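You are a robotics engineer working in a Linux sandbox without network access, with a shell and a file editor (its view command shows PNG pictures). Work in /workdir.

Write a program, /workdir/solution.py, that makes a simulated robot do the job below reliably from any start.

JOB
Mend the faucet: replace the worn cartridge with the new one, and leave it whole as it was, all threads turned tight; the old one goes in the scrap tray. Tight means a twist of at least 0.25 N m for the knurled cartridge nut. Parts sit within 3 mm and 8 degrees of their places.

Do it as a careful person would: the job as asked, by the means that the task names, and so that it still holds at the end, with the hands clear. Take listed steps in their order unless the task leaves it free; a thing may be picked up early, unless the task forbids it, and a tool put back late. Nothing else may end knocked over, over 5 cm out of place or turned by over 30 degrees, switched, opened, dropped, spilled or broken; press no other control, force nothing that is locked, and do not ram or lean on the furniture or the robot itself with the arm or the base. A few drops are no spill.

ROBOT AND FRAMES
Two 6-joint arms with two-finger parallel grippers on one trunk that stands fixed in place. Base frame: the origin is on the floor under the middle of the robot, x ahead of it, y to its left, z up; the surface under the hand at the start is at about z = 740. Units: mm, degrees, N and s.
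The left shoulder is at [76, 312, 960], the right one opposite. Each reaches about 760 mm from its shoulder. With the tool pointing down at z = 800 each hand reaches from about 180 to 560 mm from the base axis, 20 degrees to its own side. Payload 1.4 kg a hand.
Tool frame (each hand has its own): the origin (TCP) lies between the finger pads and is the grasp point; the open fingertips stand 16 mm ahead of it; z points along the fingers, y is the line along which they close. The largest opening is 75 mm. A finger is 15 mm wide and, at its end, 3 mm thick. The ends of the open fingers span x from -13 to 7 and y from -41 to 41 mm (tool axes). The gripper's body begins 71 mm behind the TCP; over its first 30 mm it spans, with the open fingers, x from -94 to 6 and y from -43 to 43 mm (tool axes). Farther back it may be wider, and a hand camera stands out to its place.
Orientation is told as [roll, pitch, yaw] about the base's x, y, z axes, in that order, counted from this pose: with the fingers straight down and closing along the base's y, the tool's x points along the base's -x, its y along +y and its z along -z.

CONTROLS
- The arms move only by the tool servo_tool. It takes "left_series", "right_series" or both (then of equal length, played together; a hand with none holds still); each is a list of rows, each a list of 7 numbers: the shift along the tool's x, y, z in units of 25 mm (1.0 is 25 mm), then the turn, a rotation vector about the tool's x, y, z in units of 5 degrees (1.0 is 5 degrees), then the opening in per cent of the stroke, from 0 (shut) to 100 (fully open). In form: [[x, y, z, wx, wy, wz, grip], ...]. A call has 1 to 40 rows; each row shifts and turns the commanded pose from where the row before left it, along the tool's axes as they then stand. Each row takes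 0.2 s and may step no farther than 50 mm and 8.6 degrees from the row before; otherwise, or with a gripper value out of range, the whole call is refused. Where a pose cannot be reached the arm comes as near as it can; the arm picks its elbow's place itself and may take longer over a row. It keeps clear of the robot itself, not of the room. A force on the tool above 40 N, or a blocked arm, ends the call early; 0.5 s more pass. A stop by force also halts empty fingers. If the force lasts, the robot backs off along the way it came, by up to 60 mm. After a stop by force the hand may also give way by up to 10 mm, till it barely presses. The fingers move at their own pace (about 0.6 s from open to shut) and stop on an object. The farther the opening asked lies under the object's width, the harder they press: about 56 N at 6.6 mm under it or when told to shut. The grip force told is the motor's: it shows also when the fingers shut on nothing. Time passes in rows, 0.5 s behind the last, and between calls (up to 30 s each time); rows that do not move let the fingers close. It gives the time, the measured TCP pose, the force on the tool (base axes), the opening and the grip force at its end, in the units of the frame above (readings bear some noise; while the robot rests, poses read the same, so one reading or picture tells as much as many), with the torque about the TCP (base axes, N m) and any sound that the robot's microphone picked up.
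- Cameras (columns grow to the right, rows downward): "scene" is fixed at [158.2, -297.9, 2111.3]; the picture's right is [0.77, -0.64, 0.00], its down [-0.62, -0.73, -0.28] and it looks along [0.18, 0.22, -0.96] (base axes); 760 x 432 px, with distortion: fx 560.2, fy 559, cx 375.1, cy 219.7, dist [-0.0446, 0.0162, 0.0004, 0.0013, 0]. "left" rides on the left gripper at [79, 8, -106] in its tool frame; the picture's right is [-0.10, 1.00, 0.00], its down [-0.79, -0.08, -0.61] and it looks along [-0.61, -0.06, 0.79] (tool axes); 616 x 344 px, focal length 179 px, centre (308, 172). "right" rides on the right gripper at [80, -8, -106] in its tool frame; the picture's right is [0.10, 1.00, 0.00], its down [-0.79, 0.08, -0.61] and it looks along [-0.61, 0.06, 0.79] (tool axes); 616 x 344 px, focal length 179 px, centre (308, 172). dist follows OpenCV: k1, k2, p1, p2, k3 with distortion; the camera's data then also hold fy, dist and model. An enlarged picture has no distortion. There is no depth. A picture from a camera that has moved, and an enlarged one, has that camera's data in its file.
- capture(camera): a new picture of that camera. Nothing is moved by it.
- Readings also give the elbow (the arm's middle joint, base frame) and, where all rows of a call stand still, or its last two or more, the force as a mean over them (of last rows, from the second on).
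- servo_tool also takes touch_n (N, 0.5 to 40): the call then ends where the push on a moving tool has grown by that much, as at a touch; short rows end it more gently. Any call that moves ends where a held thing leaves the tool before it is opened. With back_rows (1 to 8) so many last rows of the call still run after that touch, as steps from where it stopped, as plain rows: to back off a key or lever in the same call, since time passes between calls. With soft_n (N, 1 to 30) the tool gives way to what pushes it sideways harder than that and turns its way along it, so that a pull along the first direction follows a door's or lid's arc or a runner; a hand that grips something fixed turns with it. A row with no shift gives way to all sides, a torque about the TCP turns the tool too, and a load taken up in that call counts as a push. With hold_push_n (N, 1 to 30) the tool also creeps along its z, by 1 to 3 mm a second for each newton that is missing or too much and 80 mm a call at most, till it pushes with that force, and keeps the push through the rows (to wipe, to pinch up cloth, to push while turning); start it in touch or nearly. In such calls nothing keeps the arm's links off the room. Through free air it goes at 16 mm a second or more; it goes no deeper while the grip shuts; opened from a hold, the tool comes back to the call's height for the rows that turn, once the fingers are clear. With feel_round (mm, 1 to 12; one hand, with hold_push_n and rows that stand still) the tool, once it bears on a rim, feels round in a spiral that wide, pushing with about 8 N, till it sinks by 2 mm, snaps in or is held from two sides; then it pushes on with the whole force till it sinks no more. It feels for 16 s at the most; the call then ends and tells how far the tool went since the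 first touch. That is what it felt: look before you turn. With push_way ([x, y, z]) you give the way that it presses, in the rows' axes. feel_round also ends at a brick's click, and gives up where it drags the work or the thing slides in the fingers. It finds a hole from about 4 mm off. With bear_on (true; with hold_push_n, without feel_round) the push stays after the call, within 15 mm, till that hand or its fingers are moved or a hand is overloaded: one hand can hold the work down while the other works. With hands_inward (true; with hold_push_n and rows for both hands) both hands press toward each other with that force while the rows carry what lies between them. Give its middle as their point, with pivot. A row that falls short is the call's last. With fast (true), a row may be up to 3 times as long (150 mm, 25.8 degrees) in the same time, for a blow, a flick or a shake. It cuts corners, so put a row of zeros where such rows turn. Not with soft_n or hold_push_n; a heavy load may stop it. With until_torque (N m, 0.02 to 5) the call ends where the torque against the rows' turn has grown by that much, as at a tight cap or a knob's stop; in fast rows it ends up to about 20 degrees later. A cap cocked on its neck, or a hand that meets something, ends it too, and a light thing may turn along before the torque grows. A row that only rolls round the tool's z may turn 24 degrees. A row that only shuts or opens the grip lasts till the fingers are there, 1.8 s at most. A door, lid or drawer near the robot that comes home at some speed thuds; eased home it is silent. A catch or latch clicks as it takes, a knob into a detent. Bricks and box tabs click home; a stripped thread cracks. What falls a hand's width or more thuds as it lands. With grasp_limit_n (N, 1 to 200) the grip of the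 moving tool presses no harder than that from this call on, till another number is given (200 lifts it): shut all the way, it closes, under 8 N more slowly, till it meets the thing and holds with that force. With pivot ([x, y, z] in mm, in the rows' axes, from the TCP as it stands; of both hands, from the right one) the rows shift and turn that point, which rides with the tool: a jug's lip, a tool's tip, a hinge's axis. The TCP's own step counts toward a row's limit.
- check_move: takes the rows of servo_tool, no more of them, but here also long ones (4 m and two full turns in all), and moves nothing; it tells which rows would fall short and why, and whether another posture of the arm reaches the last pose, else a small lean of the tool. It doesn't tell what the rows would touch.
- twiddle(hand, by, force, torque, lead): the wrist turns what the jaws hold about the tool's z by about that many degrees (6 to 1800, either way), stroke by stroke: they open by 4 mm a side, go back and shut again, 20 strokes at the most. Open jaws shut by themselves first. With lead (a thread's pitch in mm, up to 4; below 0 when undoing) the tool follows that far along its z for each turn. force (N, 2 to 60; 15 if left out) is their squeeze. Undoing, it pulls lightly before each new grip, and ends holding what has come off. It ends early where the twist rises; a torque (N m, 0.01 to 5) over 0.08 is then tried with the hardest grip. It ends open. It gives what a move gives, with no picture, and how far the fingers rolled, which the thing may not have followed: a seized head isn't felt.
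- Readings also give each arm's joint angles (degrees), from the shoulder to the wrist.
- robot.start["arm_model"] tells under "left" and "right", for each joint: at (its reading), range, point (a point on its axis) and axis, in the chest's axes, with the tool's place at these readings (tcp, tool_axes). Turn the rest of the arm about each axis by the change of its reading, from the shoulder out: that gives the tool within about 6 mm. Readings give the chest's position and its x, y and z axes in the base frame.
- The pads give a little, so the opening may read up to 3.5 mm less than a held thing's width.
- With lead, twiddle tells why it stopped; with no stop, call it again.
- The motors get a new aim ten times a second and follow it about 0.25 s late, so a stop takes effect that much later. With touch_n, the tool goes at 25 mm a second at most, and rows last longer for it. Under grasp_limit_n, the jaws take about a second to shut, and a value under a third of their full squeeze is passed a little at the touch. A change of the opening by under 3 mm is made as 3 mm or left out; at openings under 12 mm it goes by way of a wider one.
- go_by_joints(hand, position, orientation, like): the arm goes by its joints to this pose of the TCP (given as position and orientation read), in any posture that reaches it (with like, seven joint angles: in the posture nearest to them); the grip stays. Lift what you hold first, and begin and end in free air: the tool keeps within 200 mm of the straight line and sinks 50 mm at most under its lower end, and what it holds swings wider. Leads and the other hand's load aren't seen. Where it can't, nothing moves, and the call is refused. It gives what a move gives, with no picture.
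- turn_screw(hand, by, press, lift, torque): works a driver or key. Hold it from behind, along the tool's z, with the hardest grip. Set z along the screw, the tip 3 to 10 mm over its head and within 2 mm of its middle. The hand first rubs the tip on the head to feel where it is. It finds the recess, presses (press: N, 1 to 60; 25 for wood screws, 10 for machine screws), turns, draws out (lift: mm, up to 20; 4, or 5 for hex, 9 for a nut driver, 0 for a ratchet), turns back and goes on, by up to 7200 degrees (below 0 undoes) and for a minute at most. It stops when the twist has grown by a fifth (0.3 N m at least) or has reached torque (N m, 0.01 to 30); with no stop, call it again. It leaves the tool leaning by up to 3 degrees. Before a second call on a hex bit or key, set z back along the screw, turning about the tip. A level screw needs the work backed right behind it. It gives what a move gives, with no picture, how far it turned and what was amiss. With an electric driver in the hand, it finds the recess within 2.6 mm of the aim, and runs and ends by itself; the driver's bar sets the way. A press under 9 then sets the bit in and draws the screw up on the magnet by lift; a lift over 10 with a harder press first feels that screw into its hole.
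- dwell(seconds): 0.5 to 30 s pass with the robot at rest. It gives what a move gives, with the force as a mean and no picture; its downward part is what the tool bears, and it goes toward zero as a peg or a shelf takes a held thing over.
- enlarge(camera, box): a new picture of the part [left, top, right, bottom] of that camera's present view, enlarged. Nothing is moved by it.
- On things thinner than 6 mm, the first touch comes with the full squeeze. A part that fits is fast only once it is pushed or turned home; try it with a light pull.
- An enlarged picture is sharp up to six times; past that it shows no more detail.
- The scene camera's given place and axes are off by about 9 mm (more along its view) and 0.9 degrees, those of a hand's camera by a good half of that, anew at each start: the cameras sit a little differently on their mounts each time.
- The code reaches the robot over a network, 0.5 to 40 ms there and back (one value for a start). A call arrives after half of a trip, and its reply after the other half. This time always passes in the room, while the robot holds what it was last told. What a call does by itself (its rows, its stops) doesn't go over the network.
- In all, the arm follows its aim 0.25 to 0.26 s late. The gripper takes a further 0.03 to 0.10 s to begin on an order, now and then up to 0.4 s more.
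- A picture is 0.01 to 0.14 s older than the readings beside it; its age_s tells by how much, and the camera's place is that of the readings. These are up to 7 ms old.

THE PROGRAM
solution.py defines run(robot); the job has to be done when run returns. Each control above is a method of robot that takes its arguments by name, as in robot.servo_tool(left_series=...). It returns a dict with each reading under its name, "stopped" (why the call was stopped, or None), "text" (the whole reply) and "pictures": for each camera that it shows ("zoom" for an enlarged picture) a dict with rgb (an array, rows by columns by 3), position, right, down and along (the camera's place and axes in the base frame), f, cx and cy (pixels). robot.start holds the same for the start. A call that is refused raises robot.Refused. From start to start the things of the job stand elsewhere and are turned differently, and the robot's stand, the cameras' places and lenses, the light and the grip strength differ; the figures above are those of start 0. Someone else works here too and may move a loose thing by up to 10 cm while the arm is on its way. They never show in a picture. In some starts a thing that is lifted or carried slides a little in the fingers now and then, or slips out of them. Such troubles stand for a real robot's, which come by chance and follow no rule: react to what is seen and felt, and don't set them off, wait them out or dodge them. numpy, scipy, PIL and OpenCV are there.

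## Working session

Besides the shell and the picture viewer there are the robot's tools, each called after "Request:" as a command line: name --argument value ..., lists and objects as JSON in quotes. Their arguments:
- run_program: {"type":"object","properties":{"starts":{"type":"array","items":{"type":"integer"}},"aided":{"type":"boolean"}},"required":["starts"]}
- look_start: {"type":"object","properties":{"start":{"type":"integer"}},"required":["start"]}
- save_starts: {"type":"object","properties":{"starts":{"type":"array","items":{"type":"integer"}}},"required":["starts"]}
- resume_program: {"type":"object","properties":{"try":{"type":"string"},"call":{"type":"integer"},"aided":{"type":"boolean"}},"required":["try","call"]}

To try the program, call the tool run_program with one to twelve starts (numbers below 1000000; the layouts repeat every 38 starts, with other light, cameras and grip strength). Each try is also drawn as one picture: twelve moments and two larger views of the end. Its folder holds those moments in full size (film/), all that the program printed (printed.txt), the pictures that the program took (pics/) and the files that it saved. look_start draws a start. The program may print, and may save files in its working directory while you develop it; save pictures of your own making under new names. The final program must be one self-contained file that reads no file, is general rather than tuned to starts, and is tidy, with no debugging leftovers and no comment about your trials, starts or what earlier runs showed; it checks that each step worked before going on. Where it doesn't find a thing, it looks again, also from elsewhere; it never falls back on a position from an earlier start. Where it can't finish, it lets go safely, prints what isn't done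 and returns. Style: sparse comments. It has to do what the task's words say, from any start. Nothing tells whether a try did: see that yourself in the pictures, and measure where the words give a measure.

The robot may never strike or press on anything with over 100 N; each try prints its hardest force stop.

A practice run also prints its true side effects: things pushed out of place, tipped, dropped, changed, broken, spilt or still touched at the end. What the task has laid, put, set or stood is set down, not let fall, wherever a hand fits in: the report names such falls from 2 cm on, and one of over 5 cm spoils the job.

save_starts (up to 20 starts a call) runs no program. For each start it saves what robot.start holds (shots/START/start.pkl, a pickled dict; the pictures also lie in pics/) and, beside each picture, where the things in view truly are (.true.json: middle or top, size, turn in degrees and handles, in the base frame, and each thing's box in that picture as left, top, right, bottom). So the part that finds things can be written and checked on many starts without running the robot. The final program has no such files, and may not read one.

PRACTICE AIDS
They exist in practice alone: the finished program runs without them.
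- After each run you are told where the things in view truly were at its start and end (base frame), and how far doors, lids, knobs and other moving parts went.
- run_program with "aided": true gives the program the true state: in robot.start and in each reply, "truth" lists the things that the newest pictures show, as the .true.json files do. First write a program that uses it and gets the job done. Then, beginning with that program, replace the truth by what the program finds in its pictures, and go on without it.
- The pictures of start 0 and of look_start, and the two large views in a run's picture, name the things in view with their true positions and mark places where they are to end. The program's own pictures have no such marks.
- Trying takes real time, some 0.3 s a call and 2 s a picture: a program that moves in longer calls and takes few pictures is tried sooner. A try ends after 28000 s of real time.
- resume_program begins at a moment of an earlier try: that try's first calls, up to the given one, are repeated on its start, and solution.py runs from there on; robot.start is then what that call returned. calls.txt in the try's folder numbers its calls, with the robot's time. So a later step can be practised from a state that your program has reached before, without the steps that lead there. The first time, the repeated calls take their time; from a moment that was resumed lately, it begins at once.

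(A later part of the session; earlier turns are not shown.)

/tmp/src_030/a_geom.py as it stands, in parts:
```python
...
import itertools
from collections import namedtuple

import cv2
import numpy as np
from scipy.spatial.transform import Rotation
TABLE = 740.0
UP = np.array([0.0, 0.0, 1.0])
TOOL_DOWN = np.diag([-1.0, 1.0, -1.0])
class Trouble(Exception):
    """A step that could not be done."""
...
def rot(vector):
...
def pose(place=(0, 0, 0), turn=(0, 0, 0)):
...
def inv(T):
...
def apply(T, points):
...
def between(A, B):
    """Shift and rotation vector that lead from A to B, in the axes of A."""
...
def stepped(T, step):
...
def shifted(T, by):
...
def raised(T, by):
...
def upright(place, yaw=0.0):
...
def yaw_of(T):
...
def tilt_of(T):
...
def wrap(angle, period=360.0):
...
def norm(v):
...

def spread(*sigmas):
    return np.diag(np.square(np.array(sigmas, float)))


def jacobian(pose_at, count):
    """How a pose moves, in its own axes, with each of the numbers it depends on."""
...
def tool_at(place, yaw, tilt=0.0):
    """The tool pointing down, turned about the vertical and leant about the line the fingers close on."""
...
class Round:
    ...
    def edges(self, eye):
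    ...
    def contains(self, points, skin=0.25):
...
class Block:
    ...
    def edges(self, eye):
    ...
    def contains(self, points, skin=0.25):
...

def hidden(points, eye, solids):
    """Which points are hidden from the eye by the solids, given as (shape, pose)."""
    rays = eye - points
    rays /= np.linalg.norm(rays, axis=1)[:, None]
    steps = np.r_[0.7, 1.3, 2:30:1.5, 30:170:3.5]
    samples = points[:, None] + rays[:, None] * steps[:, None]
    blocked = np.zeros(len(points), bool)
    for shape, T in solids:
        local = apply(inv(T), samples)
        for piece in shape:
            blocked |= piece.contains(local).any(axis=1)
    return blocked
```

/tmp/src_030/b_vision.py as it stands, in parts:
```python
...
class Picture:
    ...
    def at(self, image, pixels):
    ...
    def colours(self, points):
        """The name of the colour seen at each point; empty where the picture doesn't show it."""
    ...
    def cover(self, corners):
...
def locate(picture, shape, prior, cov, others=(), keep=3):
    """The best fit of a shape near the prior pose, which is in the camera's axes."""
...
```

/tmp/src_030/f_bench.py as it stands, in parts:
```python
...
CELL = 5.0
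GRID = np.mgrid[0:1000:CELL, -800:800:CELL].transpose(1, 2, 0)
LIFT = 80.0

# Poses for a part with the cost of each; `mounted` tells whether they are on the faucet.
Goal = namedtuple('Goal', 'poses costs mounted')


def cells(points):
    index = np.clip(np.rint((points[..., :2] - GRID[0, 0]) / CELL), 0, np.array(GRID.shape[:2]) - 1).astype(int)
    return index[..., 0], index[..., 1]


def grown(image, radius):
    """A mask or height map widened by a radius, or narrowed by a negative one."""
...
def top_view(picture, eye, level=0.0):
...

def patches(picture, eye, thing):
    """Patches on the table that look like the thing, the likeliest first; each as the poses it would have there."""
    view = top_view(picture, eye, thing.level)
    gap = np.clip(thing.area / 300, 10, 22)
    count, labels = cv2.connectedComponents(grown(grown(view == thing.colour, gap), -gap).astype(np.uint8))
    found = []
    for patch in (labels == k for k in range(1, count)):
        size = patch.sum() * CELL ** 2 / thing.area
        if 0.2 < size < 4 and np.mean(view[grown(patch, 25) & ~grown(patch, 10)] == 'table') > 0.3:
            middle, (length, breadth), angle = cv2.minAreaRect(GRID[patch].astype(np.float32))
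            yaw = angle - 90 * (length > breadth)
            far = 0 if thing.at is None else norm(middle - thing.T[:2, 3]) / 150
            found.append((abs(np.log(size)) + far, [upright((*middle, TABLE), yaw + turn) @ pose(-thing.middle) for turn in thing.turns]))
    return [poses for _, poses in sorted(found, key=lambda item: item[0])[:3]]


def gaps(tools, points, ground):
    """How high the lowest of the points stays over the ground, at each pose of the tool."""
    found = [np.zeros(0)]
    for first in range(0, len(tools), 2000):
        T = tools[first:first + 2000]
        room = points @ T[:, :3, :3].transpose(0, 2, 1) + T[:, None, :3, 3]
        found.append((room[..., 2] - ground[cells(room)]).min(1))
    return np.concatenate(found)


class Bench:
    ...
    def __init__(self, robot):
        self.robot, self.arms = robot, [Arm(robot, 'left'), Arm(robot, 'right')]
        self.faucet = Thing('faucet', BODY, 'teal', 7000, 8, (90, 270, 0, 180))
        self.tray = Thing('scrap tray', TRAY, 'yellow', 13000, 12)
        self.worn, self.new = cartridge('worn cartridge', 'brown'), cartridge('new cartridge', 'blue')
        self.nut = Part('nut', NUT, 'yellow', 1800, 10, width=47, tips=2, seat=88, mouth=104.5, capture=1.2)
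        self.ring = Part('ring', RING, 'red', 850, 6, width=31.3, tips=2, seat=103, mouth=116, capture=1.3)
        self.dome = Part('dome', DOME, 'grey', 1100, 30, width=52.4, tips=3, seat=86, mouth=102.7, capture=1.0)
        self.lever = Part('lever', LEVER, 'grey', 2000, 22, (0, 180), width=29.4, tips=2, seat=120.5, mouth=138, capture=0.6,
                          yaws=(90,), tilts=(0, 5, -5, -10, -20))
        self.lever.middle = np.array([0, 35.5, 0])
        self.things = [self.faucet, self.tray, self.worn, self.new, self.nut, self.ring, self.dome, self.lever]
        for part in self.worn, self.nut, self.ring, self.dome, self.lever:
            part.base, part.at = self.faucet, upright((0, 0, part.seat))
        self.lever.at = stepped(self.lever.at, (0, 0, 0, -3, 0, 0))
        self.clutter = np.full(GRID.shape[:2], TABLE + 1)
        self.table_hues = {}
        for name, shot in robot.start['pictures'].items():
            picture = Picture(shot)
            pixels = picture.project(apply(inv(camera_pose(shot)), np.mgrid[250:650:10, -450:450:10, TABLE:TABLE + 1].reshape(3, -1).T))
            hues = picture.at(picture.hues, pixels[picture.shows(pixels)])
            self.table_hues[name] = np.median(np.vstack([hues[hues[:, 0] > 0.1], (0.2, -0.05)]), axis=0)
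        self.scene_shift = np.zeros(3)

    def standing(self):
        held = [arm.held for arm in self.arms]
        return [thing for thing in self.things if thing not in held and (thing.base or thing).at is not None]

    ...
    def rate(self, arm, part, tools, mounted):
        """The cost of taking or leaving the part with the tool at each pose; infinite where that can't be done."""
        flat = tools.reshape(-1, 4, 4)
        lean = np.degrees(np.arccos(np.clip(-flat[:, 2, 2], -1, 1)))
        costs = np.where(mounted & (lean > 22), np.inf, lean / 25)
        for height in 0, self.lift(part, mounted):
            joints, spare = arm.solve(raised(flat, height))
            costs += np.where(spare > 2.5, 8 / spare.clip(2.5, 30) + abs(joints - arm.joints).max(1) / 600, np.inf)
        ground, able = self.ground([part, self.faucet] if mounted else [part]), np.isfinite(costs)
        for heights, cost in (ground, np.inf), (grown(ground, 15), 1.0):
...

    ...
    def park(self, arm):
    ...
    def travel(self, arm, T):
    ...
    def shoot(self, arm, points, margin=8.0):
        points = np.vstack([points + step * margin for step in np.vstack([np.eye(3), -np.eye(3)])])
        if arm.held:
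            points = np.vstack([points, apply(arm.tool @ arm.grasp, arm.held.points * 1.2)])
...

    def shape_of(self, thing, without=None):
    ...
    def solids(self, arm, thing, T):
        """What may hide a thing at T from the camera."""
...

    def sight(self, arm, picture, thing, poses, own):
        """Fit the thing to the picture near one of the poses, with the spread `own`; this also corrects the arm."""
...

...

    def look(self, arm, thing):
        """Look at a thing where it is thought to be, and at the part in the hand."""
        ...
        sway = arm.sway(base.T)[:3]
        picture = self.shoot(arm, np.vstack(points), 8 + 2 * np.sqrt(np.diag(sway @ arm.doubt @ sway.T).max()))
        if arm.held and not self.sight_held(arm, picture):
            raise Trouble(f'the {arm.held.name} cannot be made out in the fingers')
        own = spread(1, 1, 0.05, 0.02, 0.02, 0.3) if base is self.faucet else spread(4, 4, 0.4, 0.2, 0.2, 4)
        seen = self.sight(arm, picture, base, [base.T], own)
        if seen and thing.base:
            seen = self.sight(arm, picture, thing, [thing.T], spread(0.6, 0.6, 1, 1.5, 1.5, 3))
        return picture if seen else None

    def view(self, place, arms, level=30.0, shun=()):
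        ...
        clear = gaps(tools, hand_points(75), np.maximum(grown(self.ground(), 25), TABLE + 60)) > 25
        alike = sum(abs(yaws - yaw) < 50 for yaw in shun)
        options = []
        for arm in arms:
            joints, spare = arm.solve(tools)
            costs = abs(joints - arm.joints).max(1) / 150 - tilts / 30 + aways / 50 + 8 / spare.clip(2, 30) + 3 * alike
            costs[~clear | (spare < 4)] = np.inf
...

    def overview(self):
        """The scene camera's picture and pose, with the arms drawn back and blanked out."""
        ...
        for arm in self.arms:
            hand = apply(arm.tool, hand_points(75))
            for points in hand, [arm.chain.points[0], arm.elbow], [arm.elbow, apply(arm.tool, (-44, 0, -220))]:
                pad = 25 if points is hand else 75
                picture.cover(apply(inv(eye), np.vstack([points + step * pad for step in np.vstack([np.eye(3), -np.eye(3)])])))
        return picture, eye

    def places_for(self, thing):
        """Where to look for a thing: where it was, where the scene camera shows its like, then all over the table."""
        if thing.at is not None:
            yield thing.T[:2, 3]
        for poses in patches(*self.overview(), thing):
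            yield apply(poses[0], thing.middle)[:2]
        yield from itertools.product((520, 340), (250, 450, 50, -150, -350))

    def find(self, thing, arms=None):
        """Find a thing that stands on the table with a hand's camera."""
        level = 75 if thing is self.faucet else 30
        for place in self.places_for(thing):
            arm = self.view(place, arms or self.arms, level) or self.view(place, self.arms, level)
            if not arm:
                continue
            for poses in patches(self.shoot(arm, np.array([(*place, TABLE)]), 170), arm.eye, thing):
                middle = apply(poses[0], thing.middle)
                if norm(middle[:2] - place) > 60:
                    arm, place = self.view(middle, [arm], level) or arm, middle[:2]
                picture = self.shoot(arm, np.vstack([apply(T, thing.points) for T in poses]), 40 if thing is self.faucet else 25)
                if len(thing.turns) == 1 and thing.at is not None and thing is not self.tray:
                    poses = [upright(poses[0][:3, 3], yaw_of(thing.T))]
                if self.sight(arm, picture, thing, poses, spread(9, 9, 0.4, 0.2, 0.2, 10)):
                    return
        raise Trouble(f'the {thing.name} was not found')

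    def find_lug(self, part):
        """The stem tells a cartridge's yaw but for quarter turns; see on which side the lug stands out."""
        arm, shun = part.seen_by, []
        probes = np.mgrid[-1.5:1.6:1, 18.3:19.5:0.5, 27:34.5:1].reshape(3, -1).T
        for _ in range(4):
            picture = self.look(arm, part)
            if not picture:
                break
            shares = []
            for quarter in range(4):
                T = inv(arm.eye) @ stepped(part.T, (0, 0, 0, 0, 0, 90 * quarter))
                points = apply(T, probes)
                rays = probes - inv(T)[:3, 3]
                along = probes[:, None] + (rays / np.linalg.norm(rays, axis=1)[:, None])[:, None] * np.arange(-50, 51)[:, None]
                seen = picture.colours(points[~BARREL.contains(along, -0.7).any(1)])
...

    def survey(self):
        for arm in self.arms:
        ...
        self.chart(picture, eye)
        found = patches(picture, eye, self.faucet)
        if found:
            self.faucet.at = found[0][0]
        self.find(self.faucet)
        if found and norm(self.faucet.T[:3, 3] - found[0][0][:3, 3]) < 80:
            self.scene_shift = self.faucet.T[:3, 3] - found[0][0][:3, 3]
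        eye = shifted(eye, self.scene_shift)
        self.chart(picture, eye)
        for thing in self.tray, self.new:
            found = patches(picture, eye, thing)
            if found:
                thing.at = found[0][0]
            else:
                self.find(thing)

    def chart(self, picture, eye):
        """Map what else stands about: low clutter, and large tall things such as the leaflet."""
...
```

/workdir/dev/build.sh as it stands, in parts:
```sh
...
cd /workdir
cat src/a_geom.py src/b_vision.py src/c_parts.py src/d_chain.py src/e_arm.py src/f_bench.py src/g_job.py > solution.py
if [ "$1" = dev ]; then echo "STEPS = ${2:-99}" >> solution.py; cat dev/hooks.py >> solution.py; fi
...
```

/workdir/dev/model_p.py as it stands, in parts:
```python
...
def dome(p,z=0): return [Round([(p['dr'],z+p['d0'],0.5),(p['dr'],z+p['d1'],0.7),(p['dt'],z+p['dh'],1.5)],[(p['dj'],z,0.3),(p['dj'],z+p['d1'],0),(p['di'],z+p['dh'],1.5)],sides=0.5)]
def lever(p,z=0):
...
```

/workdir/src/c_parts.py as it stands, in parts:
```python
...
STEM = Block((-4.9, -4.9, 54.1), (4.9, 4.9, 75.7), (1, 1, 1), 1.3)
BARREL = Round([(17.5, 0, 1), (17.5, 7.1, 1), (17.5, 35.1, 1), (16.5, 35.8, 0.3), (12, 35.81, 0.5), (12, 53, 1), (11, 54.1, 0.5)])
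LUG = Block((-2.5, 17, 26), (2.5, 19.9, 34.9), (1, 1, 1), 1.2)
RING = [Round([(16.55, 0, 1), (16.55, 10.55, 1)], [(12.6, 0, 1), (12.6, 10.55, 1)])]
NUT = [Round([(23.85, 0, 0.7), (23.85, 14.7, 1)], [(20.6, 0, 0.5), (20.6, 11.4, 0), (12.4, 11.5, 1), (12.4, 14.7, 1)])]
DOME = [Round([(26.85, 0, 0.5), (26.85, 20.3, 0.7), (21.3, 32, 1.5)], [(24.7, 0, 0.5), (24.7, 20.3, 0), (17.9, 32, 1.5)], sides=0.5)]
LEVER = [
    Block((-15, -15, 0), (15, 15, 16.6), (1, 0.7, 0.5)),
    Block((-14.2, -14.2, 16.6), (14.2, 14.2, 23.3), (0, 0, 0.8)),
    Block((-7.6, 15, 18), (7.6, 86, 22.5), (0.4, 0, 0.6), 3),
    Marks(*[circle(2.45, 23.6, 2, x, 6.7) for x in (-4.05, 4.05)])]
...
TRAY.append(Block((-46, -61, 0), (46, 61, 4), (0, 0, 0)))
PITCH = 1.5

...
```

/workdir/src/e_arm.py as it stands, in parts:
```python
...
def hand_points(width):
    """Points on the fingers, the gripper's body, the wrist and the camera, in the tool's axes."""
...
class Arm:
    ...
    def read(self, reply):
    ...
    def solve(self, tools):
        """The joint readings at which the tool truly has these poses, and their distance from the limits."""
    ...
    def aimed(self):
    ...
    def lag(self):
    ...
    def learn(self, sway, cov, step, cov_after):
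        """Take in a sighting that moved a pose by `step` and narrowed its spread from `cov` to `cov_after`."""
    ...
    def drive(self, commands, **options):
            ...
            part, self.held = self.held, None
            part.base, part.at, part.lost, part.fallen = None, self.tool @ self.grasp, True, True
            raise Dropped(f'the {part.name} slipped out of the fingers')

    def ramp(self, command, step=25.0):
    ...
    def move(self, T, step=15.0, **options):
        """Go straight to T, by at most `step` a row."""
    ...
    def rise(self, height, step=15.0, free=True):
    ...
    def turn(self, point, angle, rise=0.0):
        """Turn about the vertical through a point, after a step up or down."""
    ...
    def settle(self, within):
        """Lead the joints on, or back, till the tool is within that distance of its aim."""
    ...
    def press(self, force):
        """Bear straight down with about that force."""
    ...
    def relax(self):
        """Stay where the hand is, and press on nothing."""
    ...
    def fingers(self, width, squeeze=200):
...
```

```bash
cd /workdir && python3 - <<'E'
p='src/c_parts.py'; s=open(p).read()
s=s[:s.index('PITCH = 1.5')]+'''PITCH, THREAD = 1.5, 6.0


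class Thing:
    """Something that stands on the table, or on another thing.

    It shows from above as a patch of `colour` and `area`; `turns` are the ways it may lie along that patch.
    """

    def __init__(self, name, shape, colour, area, level, turns=(0,)):
        self.name, self.shape, self.colour, self.area, self.level, self.turns = name, shape, colour, area, level, turns
        self.points = np.vstack([piece.edges(np.array([300.0, 0, 0]))[:, :3] for piece in shape])[::3]
        self.base, self.at, self.seen_by, self.flat, self.fallen = None, None, None, True, False

    @property
    def T(self):
        return self.at if self.base is None else self.base.T @ self.at

    def put(self, T, seen_by=None):
        self.at, self.seen_by = upright((*T[:2, 3], TABLE), yaw_of(T)), seen_by

    def lies(self, place, yaw):
        """The poses that it may have, standing where its patch is."""
        return [upright((*place, TABLE), yaw + turn) for turn in self.turns]

    def tumbled(self, place, yaw):
        return []


class Part(Thing):
    """A part of the faucet.

    The fingers read `width` on it and reach down to `tips` above its foot. Its foot sits at `seat` above the
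    table, begins to fit closely at `mouth`, within `capture` of the axis, and is off the faucet at `clear`.
    `tumbles` are the turns that lead to its other ways of lying.
    """

    def __init__(self, *looks, width, tips, seat, mouth, capture, tumbles, clear=138, lean=0,
                 yaws=range(-180, 180, 15), tilts=(0, -5, -10, -15, -20)):
        super().__init__(*looks)
        self.width, self.tips, self.seat, self.mouth, self.capture = width, tips, seat, mouth, capture
        self.tumbles, self.clear, self.lean, self.opening = tumbles, clear, lean, min(75, width + 22)
        self.grasps = np.array([self.grasp(yaw, tilt) for yaw in yaws for tilt in tilts])

    def grasp(self, yaw, tilt):
        """The tool's pose in the part's axes."""
        lean = np.radians(tilt)
        lowest = 8 * np.cos(lean) + max(-10 * np.sin(lean), 4 * np.sin(lean))
        return tool_at((0, 0, self.tips + lowest), yaw, tilt) @ pose((3, 0, -8))

    def put(self, T, seen_by=None):
        """Note that it lies loose at T; if that is nearly flat on the table, it lies exactly so."""
        off, hinge = wrap(tilt_of(T), 90), np.cross(T[:3, 2], UP)
        levelled = pose(T[:3, 3], rot(off * hinge / max(norm(hinge), 1e-9)) @ T[:3, :3])
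        gap = apply(levelled, self.points)[:, 2].min() - TABLE
        self.flat = abs(off) < 6 and abs(gap) < 4
        self.base, self.at, self.seen_by, self.fallen = None, raised(levelled, -gap) if self.flat else T, seen_by, False

    def lose(self, T):
        """Note that it was last known at T, and may now lie in any way."""
        self.base, self.at, self.seen_by, self.fallen = None, T, None, True

    def resting(self, turn):
        """Its pose after a turn, with its middle over the origin and its lowest point on that."""
        points = apply(pose(turn=turn), self.points)
        return pose(-np.r_[(points.min(0) + points.max(0))[:2] / 2, points[:, 2].min()], turn)

    def lies(self, place, yaw):
        if len(self.turns) == 1:
            yaw = yaw_of(self.T)
        return [T @ self.resting((0, 0, 0)) for T in super().lies(place, yaw)]

    def tumbled(self, place, yaw):
        return [upright((*place, TABLE), yaw + step) @ self.resting(turn) for turn in self.tumbles for step in range(0, 360, 30)]


def cartridge(name, colour):
    return Part(name, [BARREL, STEM, LUG], colour, 1300, 28, (0, 22, 45, 67), width=22.7, tips=39.5, seat=62, mouth=96,
                capture=1.5, tumbles=[(90, 0, 0), (85, -35, 35)], clear=96, tilts=(0, -10, -20, -30, -40, -50, -60, 40, 50))
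'''
open(p,'w').write(s)

p='src/e_arm.py'; s=open(p).read()
s=s.replace("            part.base, part.at, part.lost, part.fallen = None, self.tool @ self.grasp, True, True\n","            part.lose(self.tool @ self.grasp)\n")
open(p,'w').write(s)

p='src/f_bench.py'; s=open(p).read()
def rep(a,b):
    global s
    assert s.count(a)==1,(s.count(a),a)
    s=s.replace(a,b)
def between_(a,b,new):
    global s
    i=s.index(a); j=s.index(b,i); s=s[:i]+new+s[j:]

between_('def patches(','def gaps(','''def patches(picture, eye, thing):
    """Patches on the table that look like the thing, the likeliest first; each as its middle and its direction."""
    view = top_view(picture, eye, thing.level)
    gap = np.clip(thing.area / 300, 10, 22)
    count, labels = cv2.connectedComponents(grown(grown(view == thing.colour, gap), -gap).astype(np.uint8))
    found = []
    for patch in (labels == k for k in range(1, count)):
        size = patch.sum() * CELL ** 2 / thing.area
        if 0.2 < size < 4 and np.mean(view[grown(patch, 25) & ~grown(patch, 10)] == 'table') > 0.3:
            middle, (length, breadth), angle = cv2.minAreaRect(GRID[patch].astype(np.float32))
            far = 0 if thing.at is None else norm(middle - thing.T[:2, 3]) / 150
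            found.append((abs(np.log(size)) + far, np.array(middle), angle - 90 * (length > breadth)))
    return [patch[1:] for patch in sorted(found, key=lambda patch: patch[0])[:3]]


''')
between_("        self.nut = Part(","        self.clutter = np.full",'''        side, over = (90, 0, 0), (180, 0, 0)
        self.nut = Part('nut', NUT, 'yellow', 1800, 10, width=47, tips=2, seat=94, mouth=104.5, capture=1.2, tumbles=[side, over])
        self.ring = Part('ring', RING, 'red', 850, 6, width=31.3, tips=2, seat=103, mouth=116, capture=1.3, tumbles=[side])
        self.dome = Part('dome', DOME, 'grey', 1100, 30, width=52.4, tips=3, seat=86, mouth=102.7, capture=1.0, tumbles=[side, over])
        self.lever = Part('lever', LEVER, 'grey', 2000, 22, (0, 180), width=29.4, tips=2, seat=120.5, mouth=138, capture=0.6,
                          tumbles=[(0, 0, 0), (0, 90, 0), (0, -90, 0), over], lean=12, yaws=(90,), tilts=(0, -6, -12, -18))
        self.things = [self.faucet, self.tray, self.worn, self.new, self.nut, self.ring, self.dome, self.lever]
        for part in self.worn, self.nut, self.ring, self.dome, self.lever:
            part.base, part.at = self.faucet, upright((0, 0, part.seat))
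        self.nut.at = raised(self.nut.at, -THREAD)
        self.lever.at = stepped(self.lever.at, (0, 0, 0, -3, 0, 0))
''')
rep("        self.scene_shift = np.zeros(3)\n","        self.scene_shift, self.lug_seen = np.zeros(3), False\n")
rep("if thing not in held and (thing.base or thing).at is not None]","if thing not in held and not thing.fallen and (thing.base or thing).at is not None]")
rep("costs = np.where(mounted & (lean > 22), np.inf, lean / 25)","costs = np.where(mounted & (lean > 27), np.inf, abs(lean - part.lean) / 25)")
between_("    def sight(self","    def look(self",'''    def sight(self, arm, picture, thing, poses, own, least=0.4):
        """Fit the thing to the picture near one of the poses, with the spread `own`; this also corrects the arm."""
        fits = []
        for T in poses:
            sway, prior, axes = arm.sway(T), inv(arm.eye) @ T, np.kron(np.eye(2), T[:3, :3])
            cov = sway @ arm.doubt @ sway.T + axes.T @ own @ axes
            fit = locate(picture, self.shape_of(thing), prior, cov, self.solids(arm, thing, T))
            if not thing.fallen or has_colour(picture, thing, fit.T):
                fits.append((fit, sway, cov, prior))
        if not fits:
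            return False
        fit, sway, cov, prior = max(fits, key=lambda item: item[0].score)
        if fit.score < least or fit.count < 20:
            return False
        arm.learn(sway, cov, between(prior, fit.T), fit.cov)
        if thing.base:
            thing.at = inv(thing.base.T) @ arm.eye @ fit.T
        else:
            thing.put(arm.eye @ fit.T, arm)
        return True

    def sight_held(self, arm, picture):
        """Measure how the part lies in the fingers; it may have slid along the pads or swung between them."""
        part, prior = arm.held, inv(arm.camera) @ arm.grasp
        J = jacobian(lambda step: stepped(pose((-3, 0, 8)), step) @ pose((3, 0, -8)) @ arm.grasp, 6)
        others = self.solids(arm, part, arm.tool)
        near, far = (locate(picture, part.shape, prior, J @ spread(*sigmas) @ J.T, others)
                     for sigmas in ((1.5, 0.6, 1.5, 0.7, 3, 1.5), (5, 0.7, 6, 0.8, 9, 3)))
        fit = far if far.score > near.score + 0.04 else near
        if fit.score > 0.35:
            arm.grasp = arm.camera @ fit.T
        return fit.score > 0.35

''')
rep("    def look(self, arm, thing):","    def look(self, arm, thing, heights=(0,)):")
rep("""        own = spread(1, 1, 0.05, 0.02, 0.02, 0.3) if base is self.faucet else spread(4, 4, 0.4, 0.2, 0.2, 4)
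""","""        own = FIXED if base is self.faucet else STANDING if base.flat else LEANING
""")
rep("self.sight(arm, picture, thing, [thing.T], spread(0.6, 0.6, 1, 1.5, 1.5, 3))","self.sight(arm, picture, thing, [raised(thing.T, height) for height in heights], MOUNTED)")
rep("LIFT = 80.0\n",'''LIFT = 80.0

# How far things may be from where they are thought to be.
FIXED = spread(1, 1, 0.05, 0.02, 0.02, 0.3)
MOUNTED = spread(0.6, 0.6, 1, 1.5, 1.5, 3)
STANDING = spread(4, 4, 0.4, 0.2, 0.2, 4)
LEANING = spread(3, 3, 2, 3, 3, 4)
MOVED = spread(9, 9, 0.4, 0.2, 0.2, 10)
FALLEN = spread(9, 9, 3, 6, 6, 10)
PERCHED = spread(4, 4, 4, 8, 8, 10)
''')
rep("def gaps(",'''def has_colour(picture, thing, T):
    inner = (thing.points + np.random.default_rng(0).permutation(thing.points)) / 2
    return thing.colour == 'grey' or np.mean(picture.colours(apply(T, inner)) == thing.colour) > 0.15


def gaps(''')
rep("""        alike = sum(abs(yaws - yaw) < 50 for yaw in shun)
""","""        for yaw in shun:
            clear &= abs(yaws - yaw) > 35
""")
rep(" + 8 / spare.clip(2, 30) + 3 * alike"," + 8 / spare.clip(2, 30)")
between_("    def places_for(","    def survey(",'''    def places_for(self, thing):
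        """Where to look for a thing: where it was, where the scene camera shows its like, then all over the table."""
        if thing.at is not None:
            yield thing.T[:2, 3]
        yield from (middle for middle, _ in patches(*self.overview(), thing))
        yield from itertools.product((520, 340), (250, 450, 50, -150, -350))

    def find(self, thing, arms=None):
        """Find a thing with a hand's camera."""
        self.lug_seen &= thing is not self.new
        if thing.fallen and norm(thing.T[:2, 3] - self.faucet.T[:2, 3]) < 60 and self.find_perched(thing):
            return
        for place in self.places_for(thing):
            level = 75 if thing is self.faucet else 30
            arm = self.view(place, arms or self.arms, level) or self.view(place, self.arms, level)
            if arm and self.find_near(arm, thing, place, level):
                return
        raise Trouble(f'the {thing.name} was not found')

    def find_near(self, arm, thing, place, level):
        if thing.seen_by and norm(thing.T[:2, 3] - place) < 20:
            picture = self.shoot(arm, apply(thing.T, thing.points), 25)
            if self.sight(arm, picture, thing, [thing.T], MOVED if thing.flat else FALLEN, 0.5):
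                return True
        for middle, yaw in patches(self.shoot(arm, np.array([(*place, TABLE)]), 170), arm.eye, thing):
            if norm(middle - place) > 60 and self.view(middle, [arm], level):
                place = middle
            poses, tumbled = thing.lies(middle, yaw), thing.tumbled(middle, yaw)
            points = np.vstack([apply(T, thing.points) for T in poses + tumbled])
            picture = self.shoot(arm, points, 40 if thing is self.faucet else 20)
            if not thing.fallen and self.sight(arm, picture, thing, poses, MOVED, 0.5 if tumbled else 0.4):
                return True
            if tumbled and self.sight(arm, picture, thing, poses + tumbled, FALLEN, 0.45):
                return True
        return False

    def find_perched(self, part):
        """Look for a fallen part on the faucet."""
        arm = self.view(self.faucet.T[:3, 3], [self.faucet.seen_by], 125)
        picture = arm and self.look(arm, self.faucet, room=30)
        if not picture:
            return False
        leans = [(0, 0, 0), (18, 0, 0), (-18, 0, 0), (0, 18, 0), (0, -18, 0)]
        poses = [pose(self.faucet.T[:3, 3] + UP * z, lean) @ upright((0, 0, 0), yaw_of(part.T))
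                 for z in np.arange(part.seat + 2, part.clear + 4, 9) for lean in leans]
        if not self.sight(arm, picture, part, poses, PERCHED, 0.5):
            return False
        part.base, part.at = self.faucet, inv(self.faucet.T) @ part.T
        return True

    def find_lug(self, part):
        """The stem tells a cartridge's yaw but for quarter turns; see on which side the lug stands out."""
        arm, shun = part.seen_by, []
        probes = np.mgrid[-1.5:1.6:1, 18.3:19.5:0.5, 27:34.5:1].reshape(3, -1).T
        while tilt_of(part.T) < 10 and len(shun) < 4:
            picture = self.look(arm, part)
            if not picture:
                break
            shares = []
            for quarter in range(4):
                T = inv(arm.eye) @ stepped(part.T, (0, 0, 0, 0, 0, 90 * quarter))
                points = apply(T, probes)
                rays = probes - inv(T)[:3, 3]
                along = probes[:, None] + (rays / np.linalg.norm(rays, axis=1)[:, None])[:, None] * np.arange(-50, 51)[:, None]
                seen = picture.colours(points[~BARREL.contains(along, -0.7).any(1)])
                shares.append(np.sum(seen == part.colour) / (np.sum(seen != '') + 8))
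            if max(shares) > 0.55 and sorted(shares)[-2] < 0.25:
                part.at = stepped(part.T, (0, 0, 0, 0, 0, 90 * np.argmax(shares)))
                return True
            shun.append(yaw_of(arm.tool @ pose(turn=TOOL_DOWN)))
            if not self.view(part.T[:3, 3], [arm], shun=shun):
                break
        return False

''')
rep("    def look(self, arm, thing, heights=(0,)):","    def look(self, arm, thing, heights=(0,), room=8.0):")
rep("np.vstack(points), 8 + 2 *","np.vstack(points), room + 2 *")
between_("        found = patches(picture, eye, self.faucet)","    def chart(",'''        found = patches(picture, eye, self.faucet)
        if found:
            self.faucet.at = self.faucet.lies(*found[0])[0]
        self.find(self.faucet)
        if found and norm(self.faucet.T[:2, 3] - found[0][0]) < 80:
            self.scene_shift[:2] = self.faucet.T[:2, 3] - found[0][0]
        eye = shifted(eye, self.scene_shift)
        self.chart(picture, eye)
        for thing in self.tray, self.new:
            found = patches(picture, eye, thing)
            if found:
                thing.at = thing.lies(*found[0])[0]
            else:
                self.find(thing)

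''')
open(p,'w').write(s)
E
cat > src/g_job.py <<'E'


# ---------------------------------------------------------------- the job

class Mender(Bench):

    def holder(self, part):
        return next((arm for arm in self.arms if arm.held is part), None)

    def plan(self, part, goal):
        """An arm and a grasp that bring the part to the goal; else those for a stop on the table, with that stop."""
        def best(costs):
            arm = min(self.arms, key=lambda arm: costs[arm].min(initial=np.inf))
            return (arm, part.grasps[costs[arm].argmin()]) if np.isfinite(costs[arm]).any() else None

        def rated(arm, goal, able=True):
            costs = np.full((len(goal.poses), len(part.grasps)), np.inf)
            able = able & np.ones(len(part.grasps), bool)
            costs[:, able] = self.rate(arm, part, goal.poses[:, None] @ part.grasps[able], goal.mounted) + goal.costs[:, None]
            return costs

        start = {arm: rated(arm, Goal(part.T[None], np.zeros(1), bool(part.base)))[0] for arm in self.arms}
        choice = best({arm: start[arm] + rated(arm, goal, np.isfinite(start[arm])).min(0, initial=np.inf) for arm in self.arms})
        if choice:
            return *choice, None
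        stops = self.spots(part)
        finish = {arm: rated(arm, goal).min(0, initial=np.inf) for arm in self.arms}
        onward = np.min([(rated(arm, stops, np.isfinite(finish[arm])) + finish[arm]).min(1) for arm in self.arms], axis=0)
        stops = Goal(stops.poses[np.isfinite(onward)], onward[np.isfinite(onward)], False)
        choice = best({arm: start[arm] + rated(arm, stops, np.isfinite(start[arm])).min(0, initial=np.inf) for arm in self.arms})
        if not choice:
            raise Trouble(f'no hand can bring the {part.name} where it has to go')
        return *choice, stops

    def take(self, part, goal):
        """Pick the part up in a way that suits the goal, changing hands or grips on the table if need be."""
        for _ in range(12):
            arm = self.holder(part)
            if arm:
                if np.isfinite(self.rate(arm, part, goal.poses @ inv(arm.grasp), goal.mounted)).any():
                    return arm
                self.set_down(arm, self.spots(part))
            if not (part.base or part.seen_by):
                self.find(part)
            if part is self.new and goal.mounted and not self.lug_seen:
                self.lug_seen = not part.base and self.find_lug(part)
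                if not self.lug_seen:
                    self.move_aside(part)
                    continue
            arm, grasp, stops = self.plan(part, goal)
            if not part.base and part.seen_by is not arm:
                self.find(part, [arm])
            elif self.pick(arm, part, grasp) and stops:
                self.set_down(arm, stops)
        raise Trouble(f'the {part.name} could not be picked up')

    def close_on(self, arm, part, grasp, lift):
        """Come down on the part, looking on the way, and shut the fingers. Returns whether they hold it."""
        arm.fingers(part.opening)
        self.travel(arm, raised(part.T @ grasp, lift))
        if not self.look(arm, part):
            if part.base:
                part.lose(part.T)
            part.seen_by = None
            return False
        arm.move(raised(part.T @ grasp, lift))
        arm.move(raised(part.T @ grasp, 6), 10)
        if not arm.stopped and arm.lag[2] > -8 and self.look(arm, part):
            arm.move(part.T @ grasp, 5)
            arm.settle(1.2)
            if not arm.stopped and norm(arm.lag) < 3:
                arm.fingers(0)
                if abs(arm.width - part.width) < 2.5:
                    arm.relax()
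                    return True
                arm.fingers(part.opening)
        arm.relax()
        arm.rise((part.T @ grasp)[2, 3] + lift - arm.aimed[2, 3])
        return False

    def pick(self, arm, part, grasp):
        lift = max(20.0, part.clear + 9 - part.at[2, 3]) if part.base else LIFT
        if not self.close_on(arm, part, grasp, lift):
            return False
        arm.held, arm.grasp = part, inv(grasp)
        start, joints = arm.aimed, arm.aim
        arm.rise(lift, 6, free=False)
        # The joints are soft: a push fit lets go only when the command is well beyond the hand.
        for pull in range(12, 0 if part is self.nut else 90, 12):
            if arm.stopped or arm.lag[2] < 15:
                break
            arm.ramp(arm.aim + arm.lead + (arm.aim - joints) * pull / lift, 6)
        if arm.tool[2, 3] < start[2, 3] + lift - 15:
            arm.relax()
            arm.move(start, 6, free=False)
            self.let_go(arm, lift)
            raise Trouble(f'the {part.name} does not come off')
        part.base = None
        arm.ramp(arm.aim + arm.lead)
        return True

    def let_go(self, arm, lift):
        part = arm.held
        arm.relax()
        arm.held = None
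        arm.fingers(part.opening)
        arm.rise(lift)

    def lower(self, arm, T):
        """Put the held part down at T, by touch."""
        part, tool = arm.held, T @ inv(arm.grasp)
        arm.move(raised(tool, LIFT))
        arm.move(raised(tool, 8), 10)
        arm.move(raised(tool, -7), 3, free=False)
        for _ in range(5):
            if arm.stopped or arm.lag[2] < -5:
                break
            arm.rise(-5, 3, free=False)
        found = arm.tool @ arm.grasp
        if abs(found[2, 3] - T[2, 3]) > 12:
            arm.relax()
            arm.move(raised(tool, LIFT))
            raise Trouble(f'the {part.name} found no footing')
        part.put(pose((*found[:2, 3], T[2, 3]), T[:3, :3]), arm)
        self.let_go(arm, LIFT)

    def hover(self, arm, goal):
        """Carry the held part over the best of the goal's poses, and return that."""
        part = arm.held
        costs = goal.costs + self.rate(arm, part, goal.poses @ inv(arm.grasp), goal.mounted)
        if not np.isfinite(costs).any():
            raise Trouble(f'the hand cannot bring the {part.name} there')
        T = goal.poses[costs.argmin()]
        self.travel(arm, raised(T @ inv(arm.grasp), self.lift(part, goal.mounted)))
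        return T

    def set_down(self, arm, goal):
        part = arm.held
        for _ in range(6):
            T = self.hover(arm, goal)
            footprint = np.zeros(GRID.shape[:2], bool)
            footprint[cells(apply(T, part.points))] = True
            footprint = grown(footprint, 20)
            points = np.c_[GRID[footprint], np.full(footprint.sum(), TABLE)]
            picture = self.shoot(arm, points)
            self.sight_held(arm, picture)
            picture.cover(apply(inv(arm.camera) @ arm.grasp, padded(part.points, 3)))
            if np.sum(~np.isin(picture.colours(apply(inv(arm.eye), points)), ('', 'table'))) <= 4:
                self.lower(arm, T)
                if not self.look(arm, part):
                    part.lose(part.T)
                return
            goal = goal._replace(costs=np.where(np.linalg.norm(goal.poses[:, :3, 3] - T[:3, 3], axis=1) < 60, np.inf, goal.costs))
        raise Trouble(f'there is no room to set the {part.name} down')

    def move_aside(self, part):
        self.set_down(self.take(part, self.spots(part)), self.spots(part))

    def put_aside(self, part):
        if part.fallen:
            self.find(part)
        if part.base or self.holder(part) or not part.flat:
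            self.move_aside(part)

    def in_tray(self):
        poses = [self.tray.T @ upright((0, y, 4), yaw) for y in (0, -15, 15) for yaw in range(0, 360, 30)]
        return Goal(np.array(poses), np.repeat([0, 0.7, 0.7], 12), False)

    def scrap(self):
        for _ in range(4):
            arm = self.take(self.worn, self.in_tray())
            if self.tray.seen_by is not arm:
                self.find(self.tray, [arm])
                continue
            place = inv(self.tray.T) @ self.hover(arm, self.in_tray())
            if self.look(arm, self.tray):
                self.lower(arm, self.tray.T @ place)
                return
            self.tray.seen_by = None
        raise Trouble('the worn cartridge could not be brought to the tray')

    # -------- the nut

    def stroke(self, arm):
        """A lean of the hand, and the yaws between which it can work the nut."""
        yaws, options, ground = np.arange(-150, 151, 5), [], self.ground([self.faucet])
        for tilt in 0, -5, -10, -15, -20:
            tools = np.array([self.at_nut(yaw, tilt) for yaw in yaws])
            able = np.all([arm.solve(raised(tools, height))[1] > 4 for height in (-12, 12)], axis=0)
            able &= gaps(tools, hand_points(75), ground) > 5
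            for run in np.split(yaws, np.flatnonzero(np.diff(able)) + 1):
                middle = (run[0] + run[-1]) / 2
                if able[yaws == run[0]] and arm.solve(self.at_nut(middle, tilt, True))[1] > 2:
                    reach = min(126, run[-1] - run[0])
                    options.append((reach + 3 * tilt, tilt, middle - reach / 2, middle + reach / 2))
        if not options:
            raise Trouble('the hand has no room to turn the nut')
        return max(options)[1:]

    def at_nut(self, yaw, tilt, clear=False):
        height = self.nut.clear + 9 if clear else self.nut.at[2, 3]
        return upright(self.faucet.T[:3, 3] + UP * height, yaw) @ self.nut.grasp(0, tilt)

    @contextmanager
    def round_nut(self, arm):
        """Keep the open fingers down round the nut. Gives the lean of the hand and the ends of its stroke."""
        tilt, low, high = self.stroke(arm)
        middle = (low + high) / 2
        arm.fingers(70)
        self.travel(arm, self.at_nut(middle, tilt, True))
        if not self.look(arm, self.nut, (0, -3, 3)):
            raise Trouble('the nut is not seen on the faucet')
        try:
            arm.move(self.at_nut(middle, tilt, True))
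            arm.move(self.at_nut(middle, tilt), 10)
            yield tilt, low, high
        finally:
            arm.relax()
            arm.fingers(70)
            self.face_nut(arm, middle, tilt)
            arm.rise(self.nut.clear + 9 - self.nut.at[2, 3])

    def face_nut(self, arm, yaw, tilt, look=False):
        arm.turn(self.faucet.T[:3, 3], wrap(yaw - yaw_of(arm.aimed @ pose(turn=TOOL_DOWN))))
        if look:
            self.look(arm, self.faucet)
        arm.move(self.at_nut(yaw, tilt))

    def grip_nut(self, arm, yaw, tilt, look, squeeze=200):
        arm.fingers(70)
        self.face_nut(arm, yaw, tilt, look)
        arm.settle(1.5)
        arm.fingers(0, squeeze)
        if abs(arm.width - self.nut.width) > 2.5:
            raise Trouble('the fingers missed the nut')
        arm.relax()

    def screw(self, arm, angle, step, rise=0.0, twist=np.inf):
        """Turn the gripped nut by steps, till the twist is reached. Returns the greatest twist and how far the hand rose."""
        before, most, count = arm.tool, 0.0, int(np.ceil(abs(angle) / step))
        for index in range(count):
            arm.turn(self.faucet.T[:3, 3], angle / count, 0 if index else rise)
            most = max(most, arm.twist)
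            if most > twist or arm.stopped:
                break
        height = self.nut.at[2, 3] + PITCH * yaw_of(arm.tool @ inv(before)) / 360
        self.nut.at[2, 3] = np.clip(height, self.nut.seat - THREAD, self.nut.seat + 0.5)
        rose = arm.tool[2, 3] - before[2, 3]
        arm.relax()
        return most, rose

    def unscrew(self):
        arm = self.faucet.seen_by
        with self.round_nut(arm) as (tilt, low, high):
            for count in range(int(7 * 360 / (high - low))):
                self.grip_nut(arm, low, tilt, count % 3 == 0)
                if self.screw(arm, high - low, 180, 10)[1] > 5:
                    arm.rise(-11, 4, free=False)
                    return
        raise Trouble('the nut does not come loose')

    def take_nut_off(self):
        if self.nut.base and not self.holder(self.nut) and self.nut.at[2, 3] < self.nut.seat + 1:
            self.unscrew()
        self.put_aside(self.nut)

    def tighten(self):
        """Run the nut down with a light grip, which cannot overdo it; then pull it tight by small steps."""
        arm = self.faucet.seen_by
        with self.round_nut(arm) as (tilt, low, high):
            for count in range(int(7 * 360 / (high - low))):
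                self.grip_nut(arm, high, tilt, count % 3 == 0, 36)
                if self.screw(arm, low - high, 21, -10, 0.25)[0] > 0.25:
                    self.grip_nut(arm, (low + high) / 2, tilt, True)
                    if self.screw(arm, -24, 1.5, 0, 0.55)[0] > 0.42:
                        return
        raise Trouble('the nut does not get tight')

    # -------- putting together

    def seats(self, part):
        if part in (self.new, self.lever):
            yaws = np.array([yaw_of(self.new.at) if part is self.lever else 0])
        else:
            yaws = np.arange(0, 360, 15)
        poses = np.array([self.faucet.T @ upright((0, 0, part.seat), yaw) for yaw in yaws])
        return Goal(poses, 4.0 * (yaws != 0) * (part in (self.ring, self.dome)), True)

    def offset(self, arm, seat):
        """Where the foot of the held part is, from its seat."""
        return (inv(self.faucet.T @ seat) @ arm.tool @ arm.grasp)[:3, 3]

    def bring(self, arm, seat, place, turn=(0, 0, 0), step=5.0, free=True):
        arm.move(self.faucet.T @ seat @ pose(place, turn) @ inv(arm.grasp), step, free=free)

    def see_faucet(self, arm):
        if not self.look(arm, self.faucet):
            raise Trouble('the faucet is not seen')

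    def enter(self, arm, seat):
        """Start the held part into its fit, by light touches round the place where it seems to belong."""
        part = arm.held
        mouth = part.mouth - part.seat
        spots = np.mgrid[-5:5.1:0.25, -5:5.1:0.25].reshape(2, -1).T
        sight = (inv(self.faucet.T @ seat) @ arm.eye)[:2, 3]
        # The camera tells less well along its line of sight than across it.
        away = np.square(spots @ sight / norm(sight) / 1.0) + np.square(spots @ (sight[1], -sight[0]) / norm(sight) / 0.55)
        belief = np.exp(-away / 2) + 0.05 * np.exp(-away / 10)
        catches = 1 / (1 + np.exp((np.linalg.norm(spots[:, None] - spots, axis=2) - part.capture) / 0.2))
        for count in range(30):
            aim = spots[np.argmax(catches @ belief)]
            self.bring(arm, seat, (*aim, mouth + 4))
            if count % 3 == 0:
                self.see_faucet(arm)
                self.bring(arm, seat, (*aim, mouth + 4))
            arm.settle(1.0)
            self.bring(arm, seat, (*aim, mouth - 9), step=3, free=False)
            reached = self.offset(arm, seat)
            if reached[2] < mouth - 4:
                return reached[:2]
            belief *= 1 - 0.85 * catches[np.argmin(np.linalg.norm(spots - reached[:2], axis=1))]
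        raise Trouble(f'the {part.name} does not go in')

    def ease_home(self, arm, seat, place):
        """Press the held part down to its seat, rocking it where it sticks and turning it till a lug drops in."""
        part = arm.held
        rocks = [(0, 0, 0), (3, 0, 0), (-3, 0, 0), (0, 3, 0), (0, -3, 0), (0, 0, 4), (0, 0, -4)]
        if part is self.new:
            rocks[1:1] = [(0, 0, 9), (0, 0, -9), (0, 0, 20), (0, 0, -20)]
        for depth, rock in [(10, rocks[0])] + [(24, rock) for rock in rocks]:
            self.bring(arm, seat, (*place, -depth), rock, free=False)
            if self.offset(arm, seat)[2] < 3:
                return
        raise Trouble(f'the {part.name} sticks short of its seat')

    def snap(self, arm, most):
        """Press harder and harder, till the dome is heard to snap on or the fingers slide."""
        height = arm.tool[2, 3]
        for force in range(9, most + 1, 3):
            if 'snap' in arm.heard or arm.stopped or arm.tool[2, 3] < height - 9:
                break
            arm.press(force)
        arm.relax()

    def press_dome(self, arm):
        """Push the dome home with the fingertips on its cone, where they cannot slide off."""
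        tool = self.dome.T @ inv(arm.grasp)
        arm.fingers(44)
        arm.move(raised(tool, 38))
        arm.settle(1.0)
        arm.move(raised(tool, 16), 4, free=False)
        self.snap(arm, 42)
        arm.move(raised(tool, self.lift(self.dome, True)), partly=True)
        if 'snap' not in arm.heard:
            raise Trouble('the dome does not snap on')

    def fit(self, part):
        """Put a part on the faucet, and see that it sits there."""
        if part.base or part.fallen or self.holder(part):
            self.put_aside(part)
            self.lug_seen = False
        goal = self.seats(part)
        arm = self.take(part, goal)
        seat = inv(self.faucet.T) @ self.hover(arm, goal)
        high, arm.heard = self.lift(part, True), ''
        try:
            self.see_faucet(arm)
            self.bring(arm, seat, (0, 0, high))
            self.ease_home(arm, seat, self.enter(arm, seat))
            if part is self.dome:
                self.snap(arm, 24)
        except Trouble:
            arm.relax()
            arm.rise(high - self.offset(arm, seat)[2], 6, free=False)
            raise
        part.base, part.at = self.faucet, seat
        self.let_go(arm, high)
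        if not self.look(arm, part, (0, 4, 8)):
            part.lose(part.T)
            raise Trouble(f'the {part.name} is not seen on the faucet')
        off = between(seat, part.at)
        if off[2] > 2.8 or norm(off[3:5]) > 7 or abs(off[5]) > 7:
            raise Trouble(f'the {part.name} does not sit right')
        if part is self.dome and 'snap' not in arm.heard:
            self.press_dome(arm)
        if part is self.dome:
            self.look(arm, self.new)

    def steps(self):
        return [('find the faucet, the new cartridge and the tray', self.survey),
                *[(f'take the {part.name} off', partial(self.put_aside, part)) for part in (self.lever, self.dome, self.ring)],
                ('take the nut off', self.take_nut_off),
                ('put the worn cartridge in the scrap tray', self.scrap),
                *[(f'put the {part.name} on', partial(self.fit, part)) for part in (self.new, self.nut)],
                ('tighten the nut', self.tighten),
                *[(f'put the {part.name} on', partial(self.fit, part)) for part in (self.ring, self.dome, self.lever)]]

    def stand_back(self):
        for arm in self.arms:
            if arm.held:
                self.set_down(arm, self.spots(arm.held))
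        for arm in self.arms:
            self.park(arm)


def attempt(robot, name, step):
    for _ in range(6):
        try:
            step()
            return True
        except (Trouble, robot.Refused) as trouble:
            print(f'{name}: {trouble}')
    return False


def run(robot):
    mender = Mender(robot)
    steps = mender.steps()
    while steps and attempt(robot, *steps[0]):
        steps.pop(0)
    if not attempt(robot, 'stand back', mender.stand_back):
        steps.append(('take the hands clear', None))
    print('Not done: ' + '; '.join(name for name, _ in steps) if steps else 'The faucet is mended.')
E
python3 - <<'E'
p='/workdir/src/a_geom.py'; s=open(p).read()
s=s.replace("from collections import namedtuple\n","from collections import namedtuple\nfrom contextlib import contextmanager\nfrom functools import partial\n")
s=s.replace('''def spread(*sigmas)''','''def padded(points, margin):
    return np.vstack([points + step * margin for step in (*np.eye(3), *-np.eye(3))])


def spread(*sigmas)''')
s=s.replace("\n\n\n\ndef hidden","\n\n\ndef hidden")
open(p,'w').write(s)
p='/workdir/src/f_bench.py'; s=open(p).read()
s=s.replace("        points = np.vstack([points + step * margin for step in np.vstack([np.eye(3), -np.eye(3)])])\n","        points = padded(points, margin)\n")
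s=s.replace("""            hand = apply(arm.tool, hand_points(75))
            for points in hand, [arm.chain.points[0], arm.elbow], [arm.elbow, apply(arm.tool, (-44, 0, -220))]:
                pad = 25 if points is hand else 75
                picture.cover(apply(inv(eye), np.vstack([points + step * pad for step in np.vstack([np.eye(3), -np.eye(3)])])))
""","""            picture.cover(apply(inv(eye), padded(apply(arm.tool, hand_points(75)), 25)))
            for end in arm.chain.points[0], apply(arm.tool, (-44, 0, -220)):
                picture.cover(apply(inv(eye), padded(np.array([arm.elbow, end]), 75)))
""")
open(p,'w').write(s)
E
```

```text
(no output)
```

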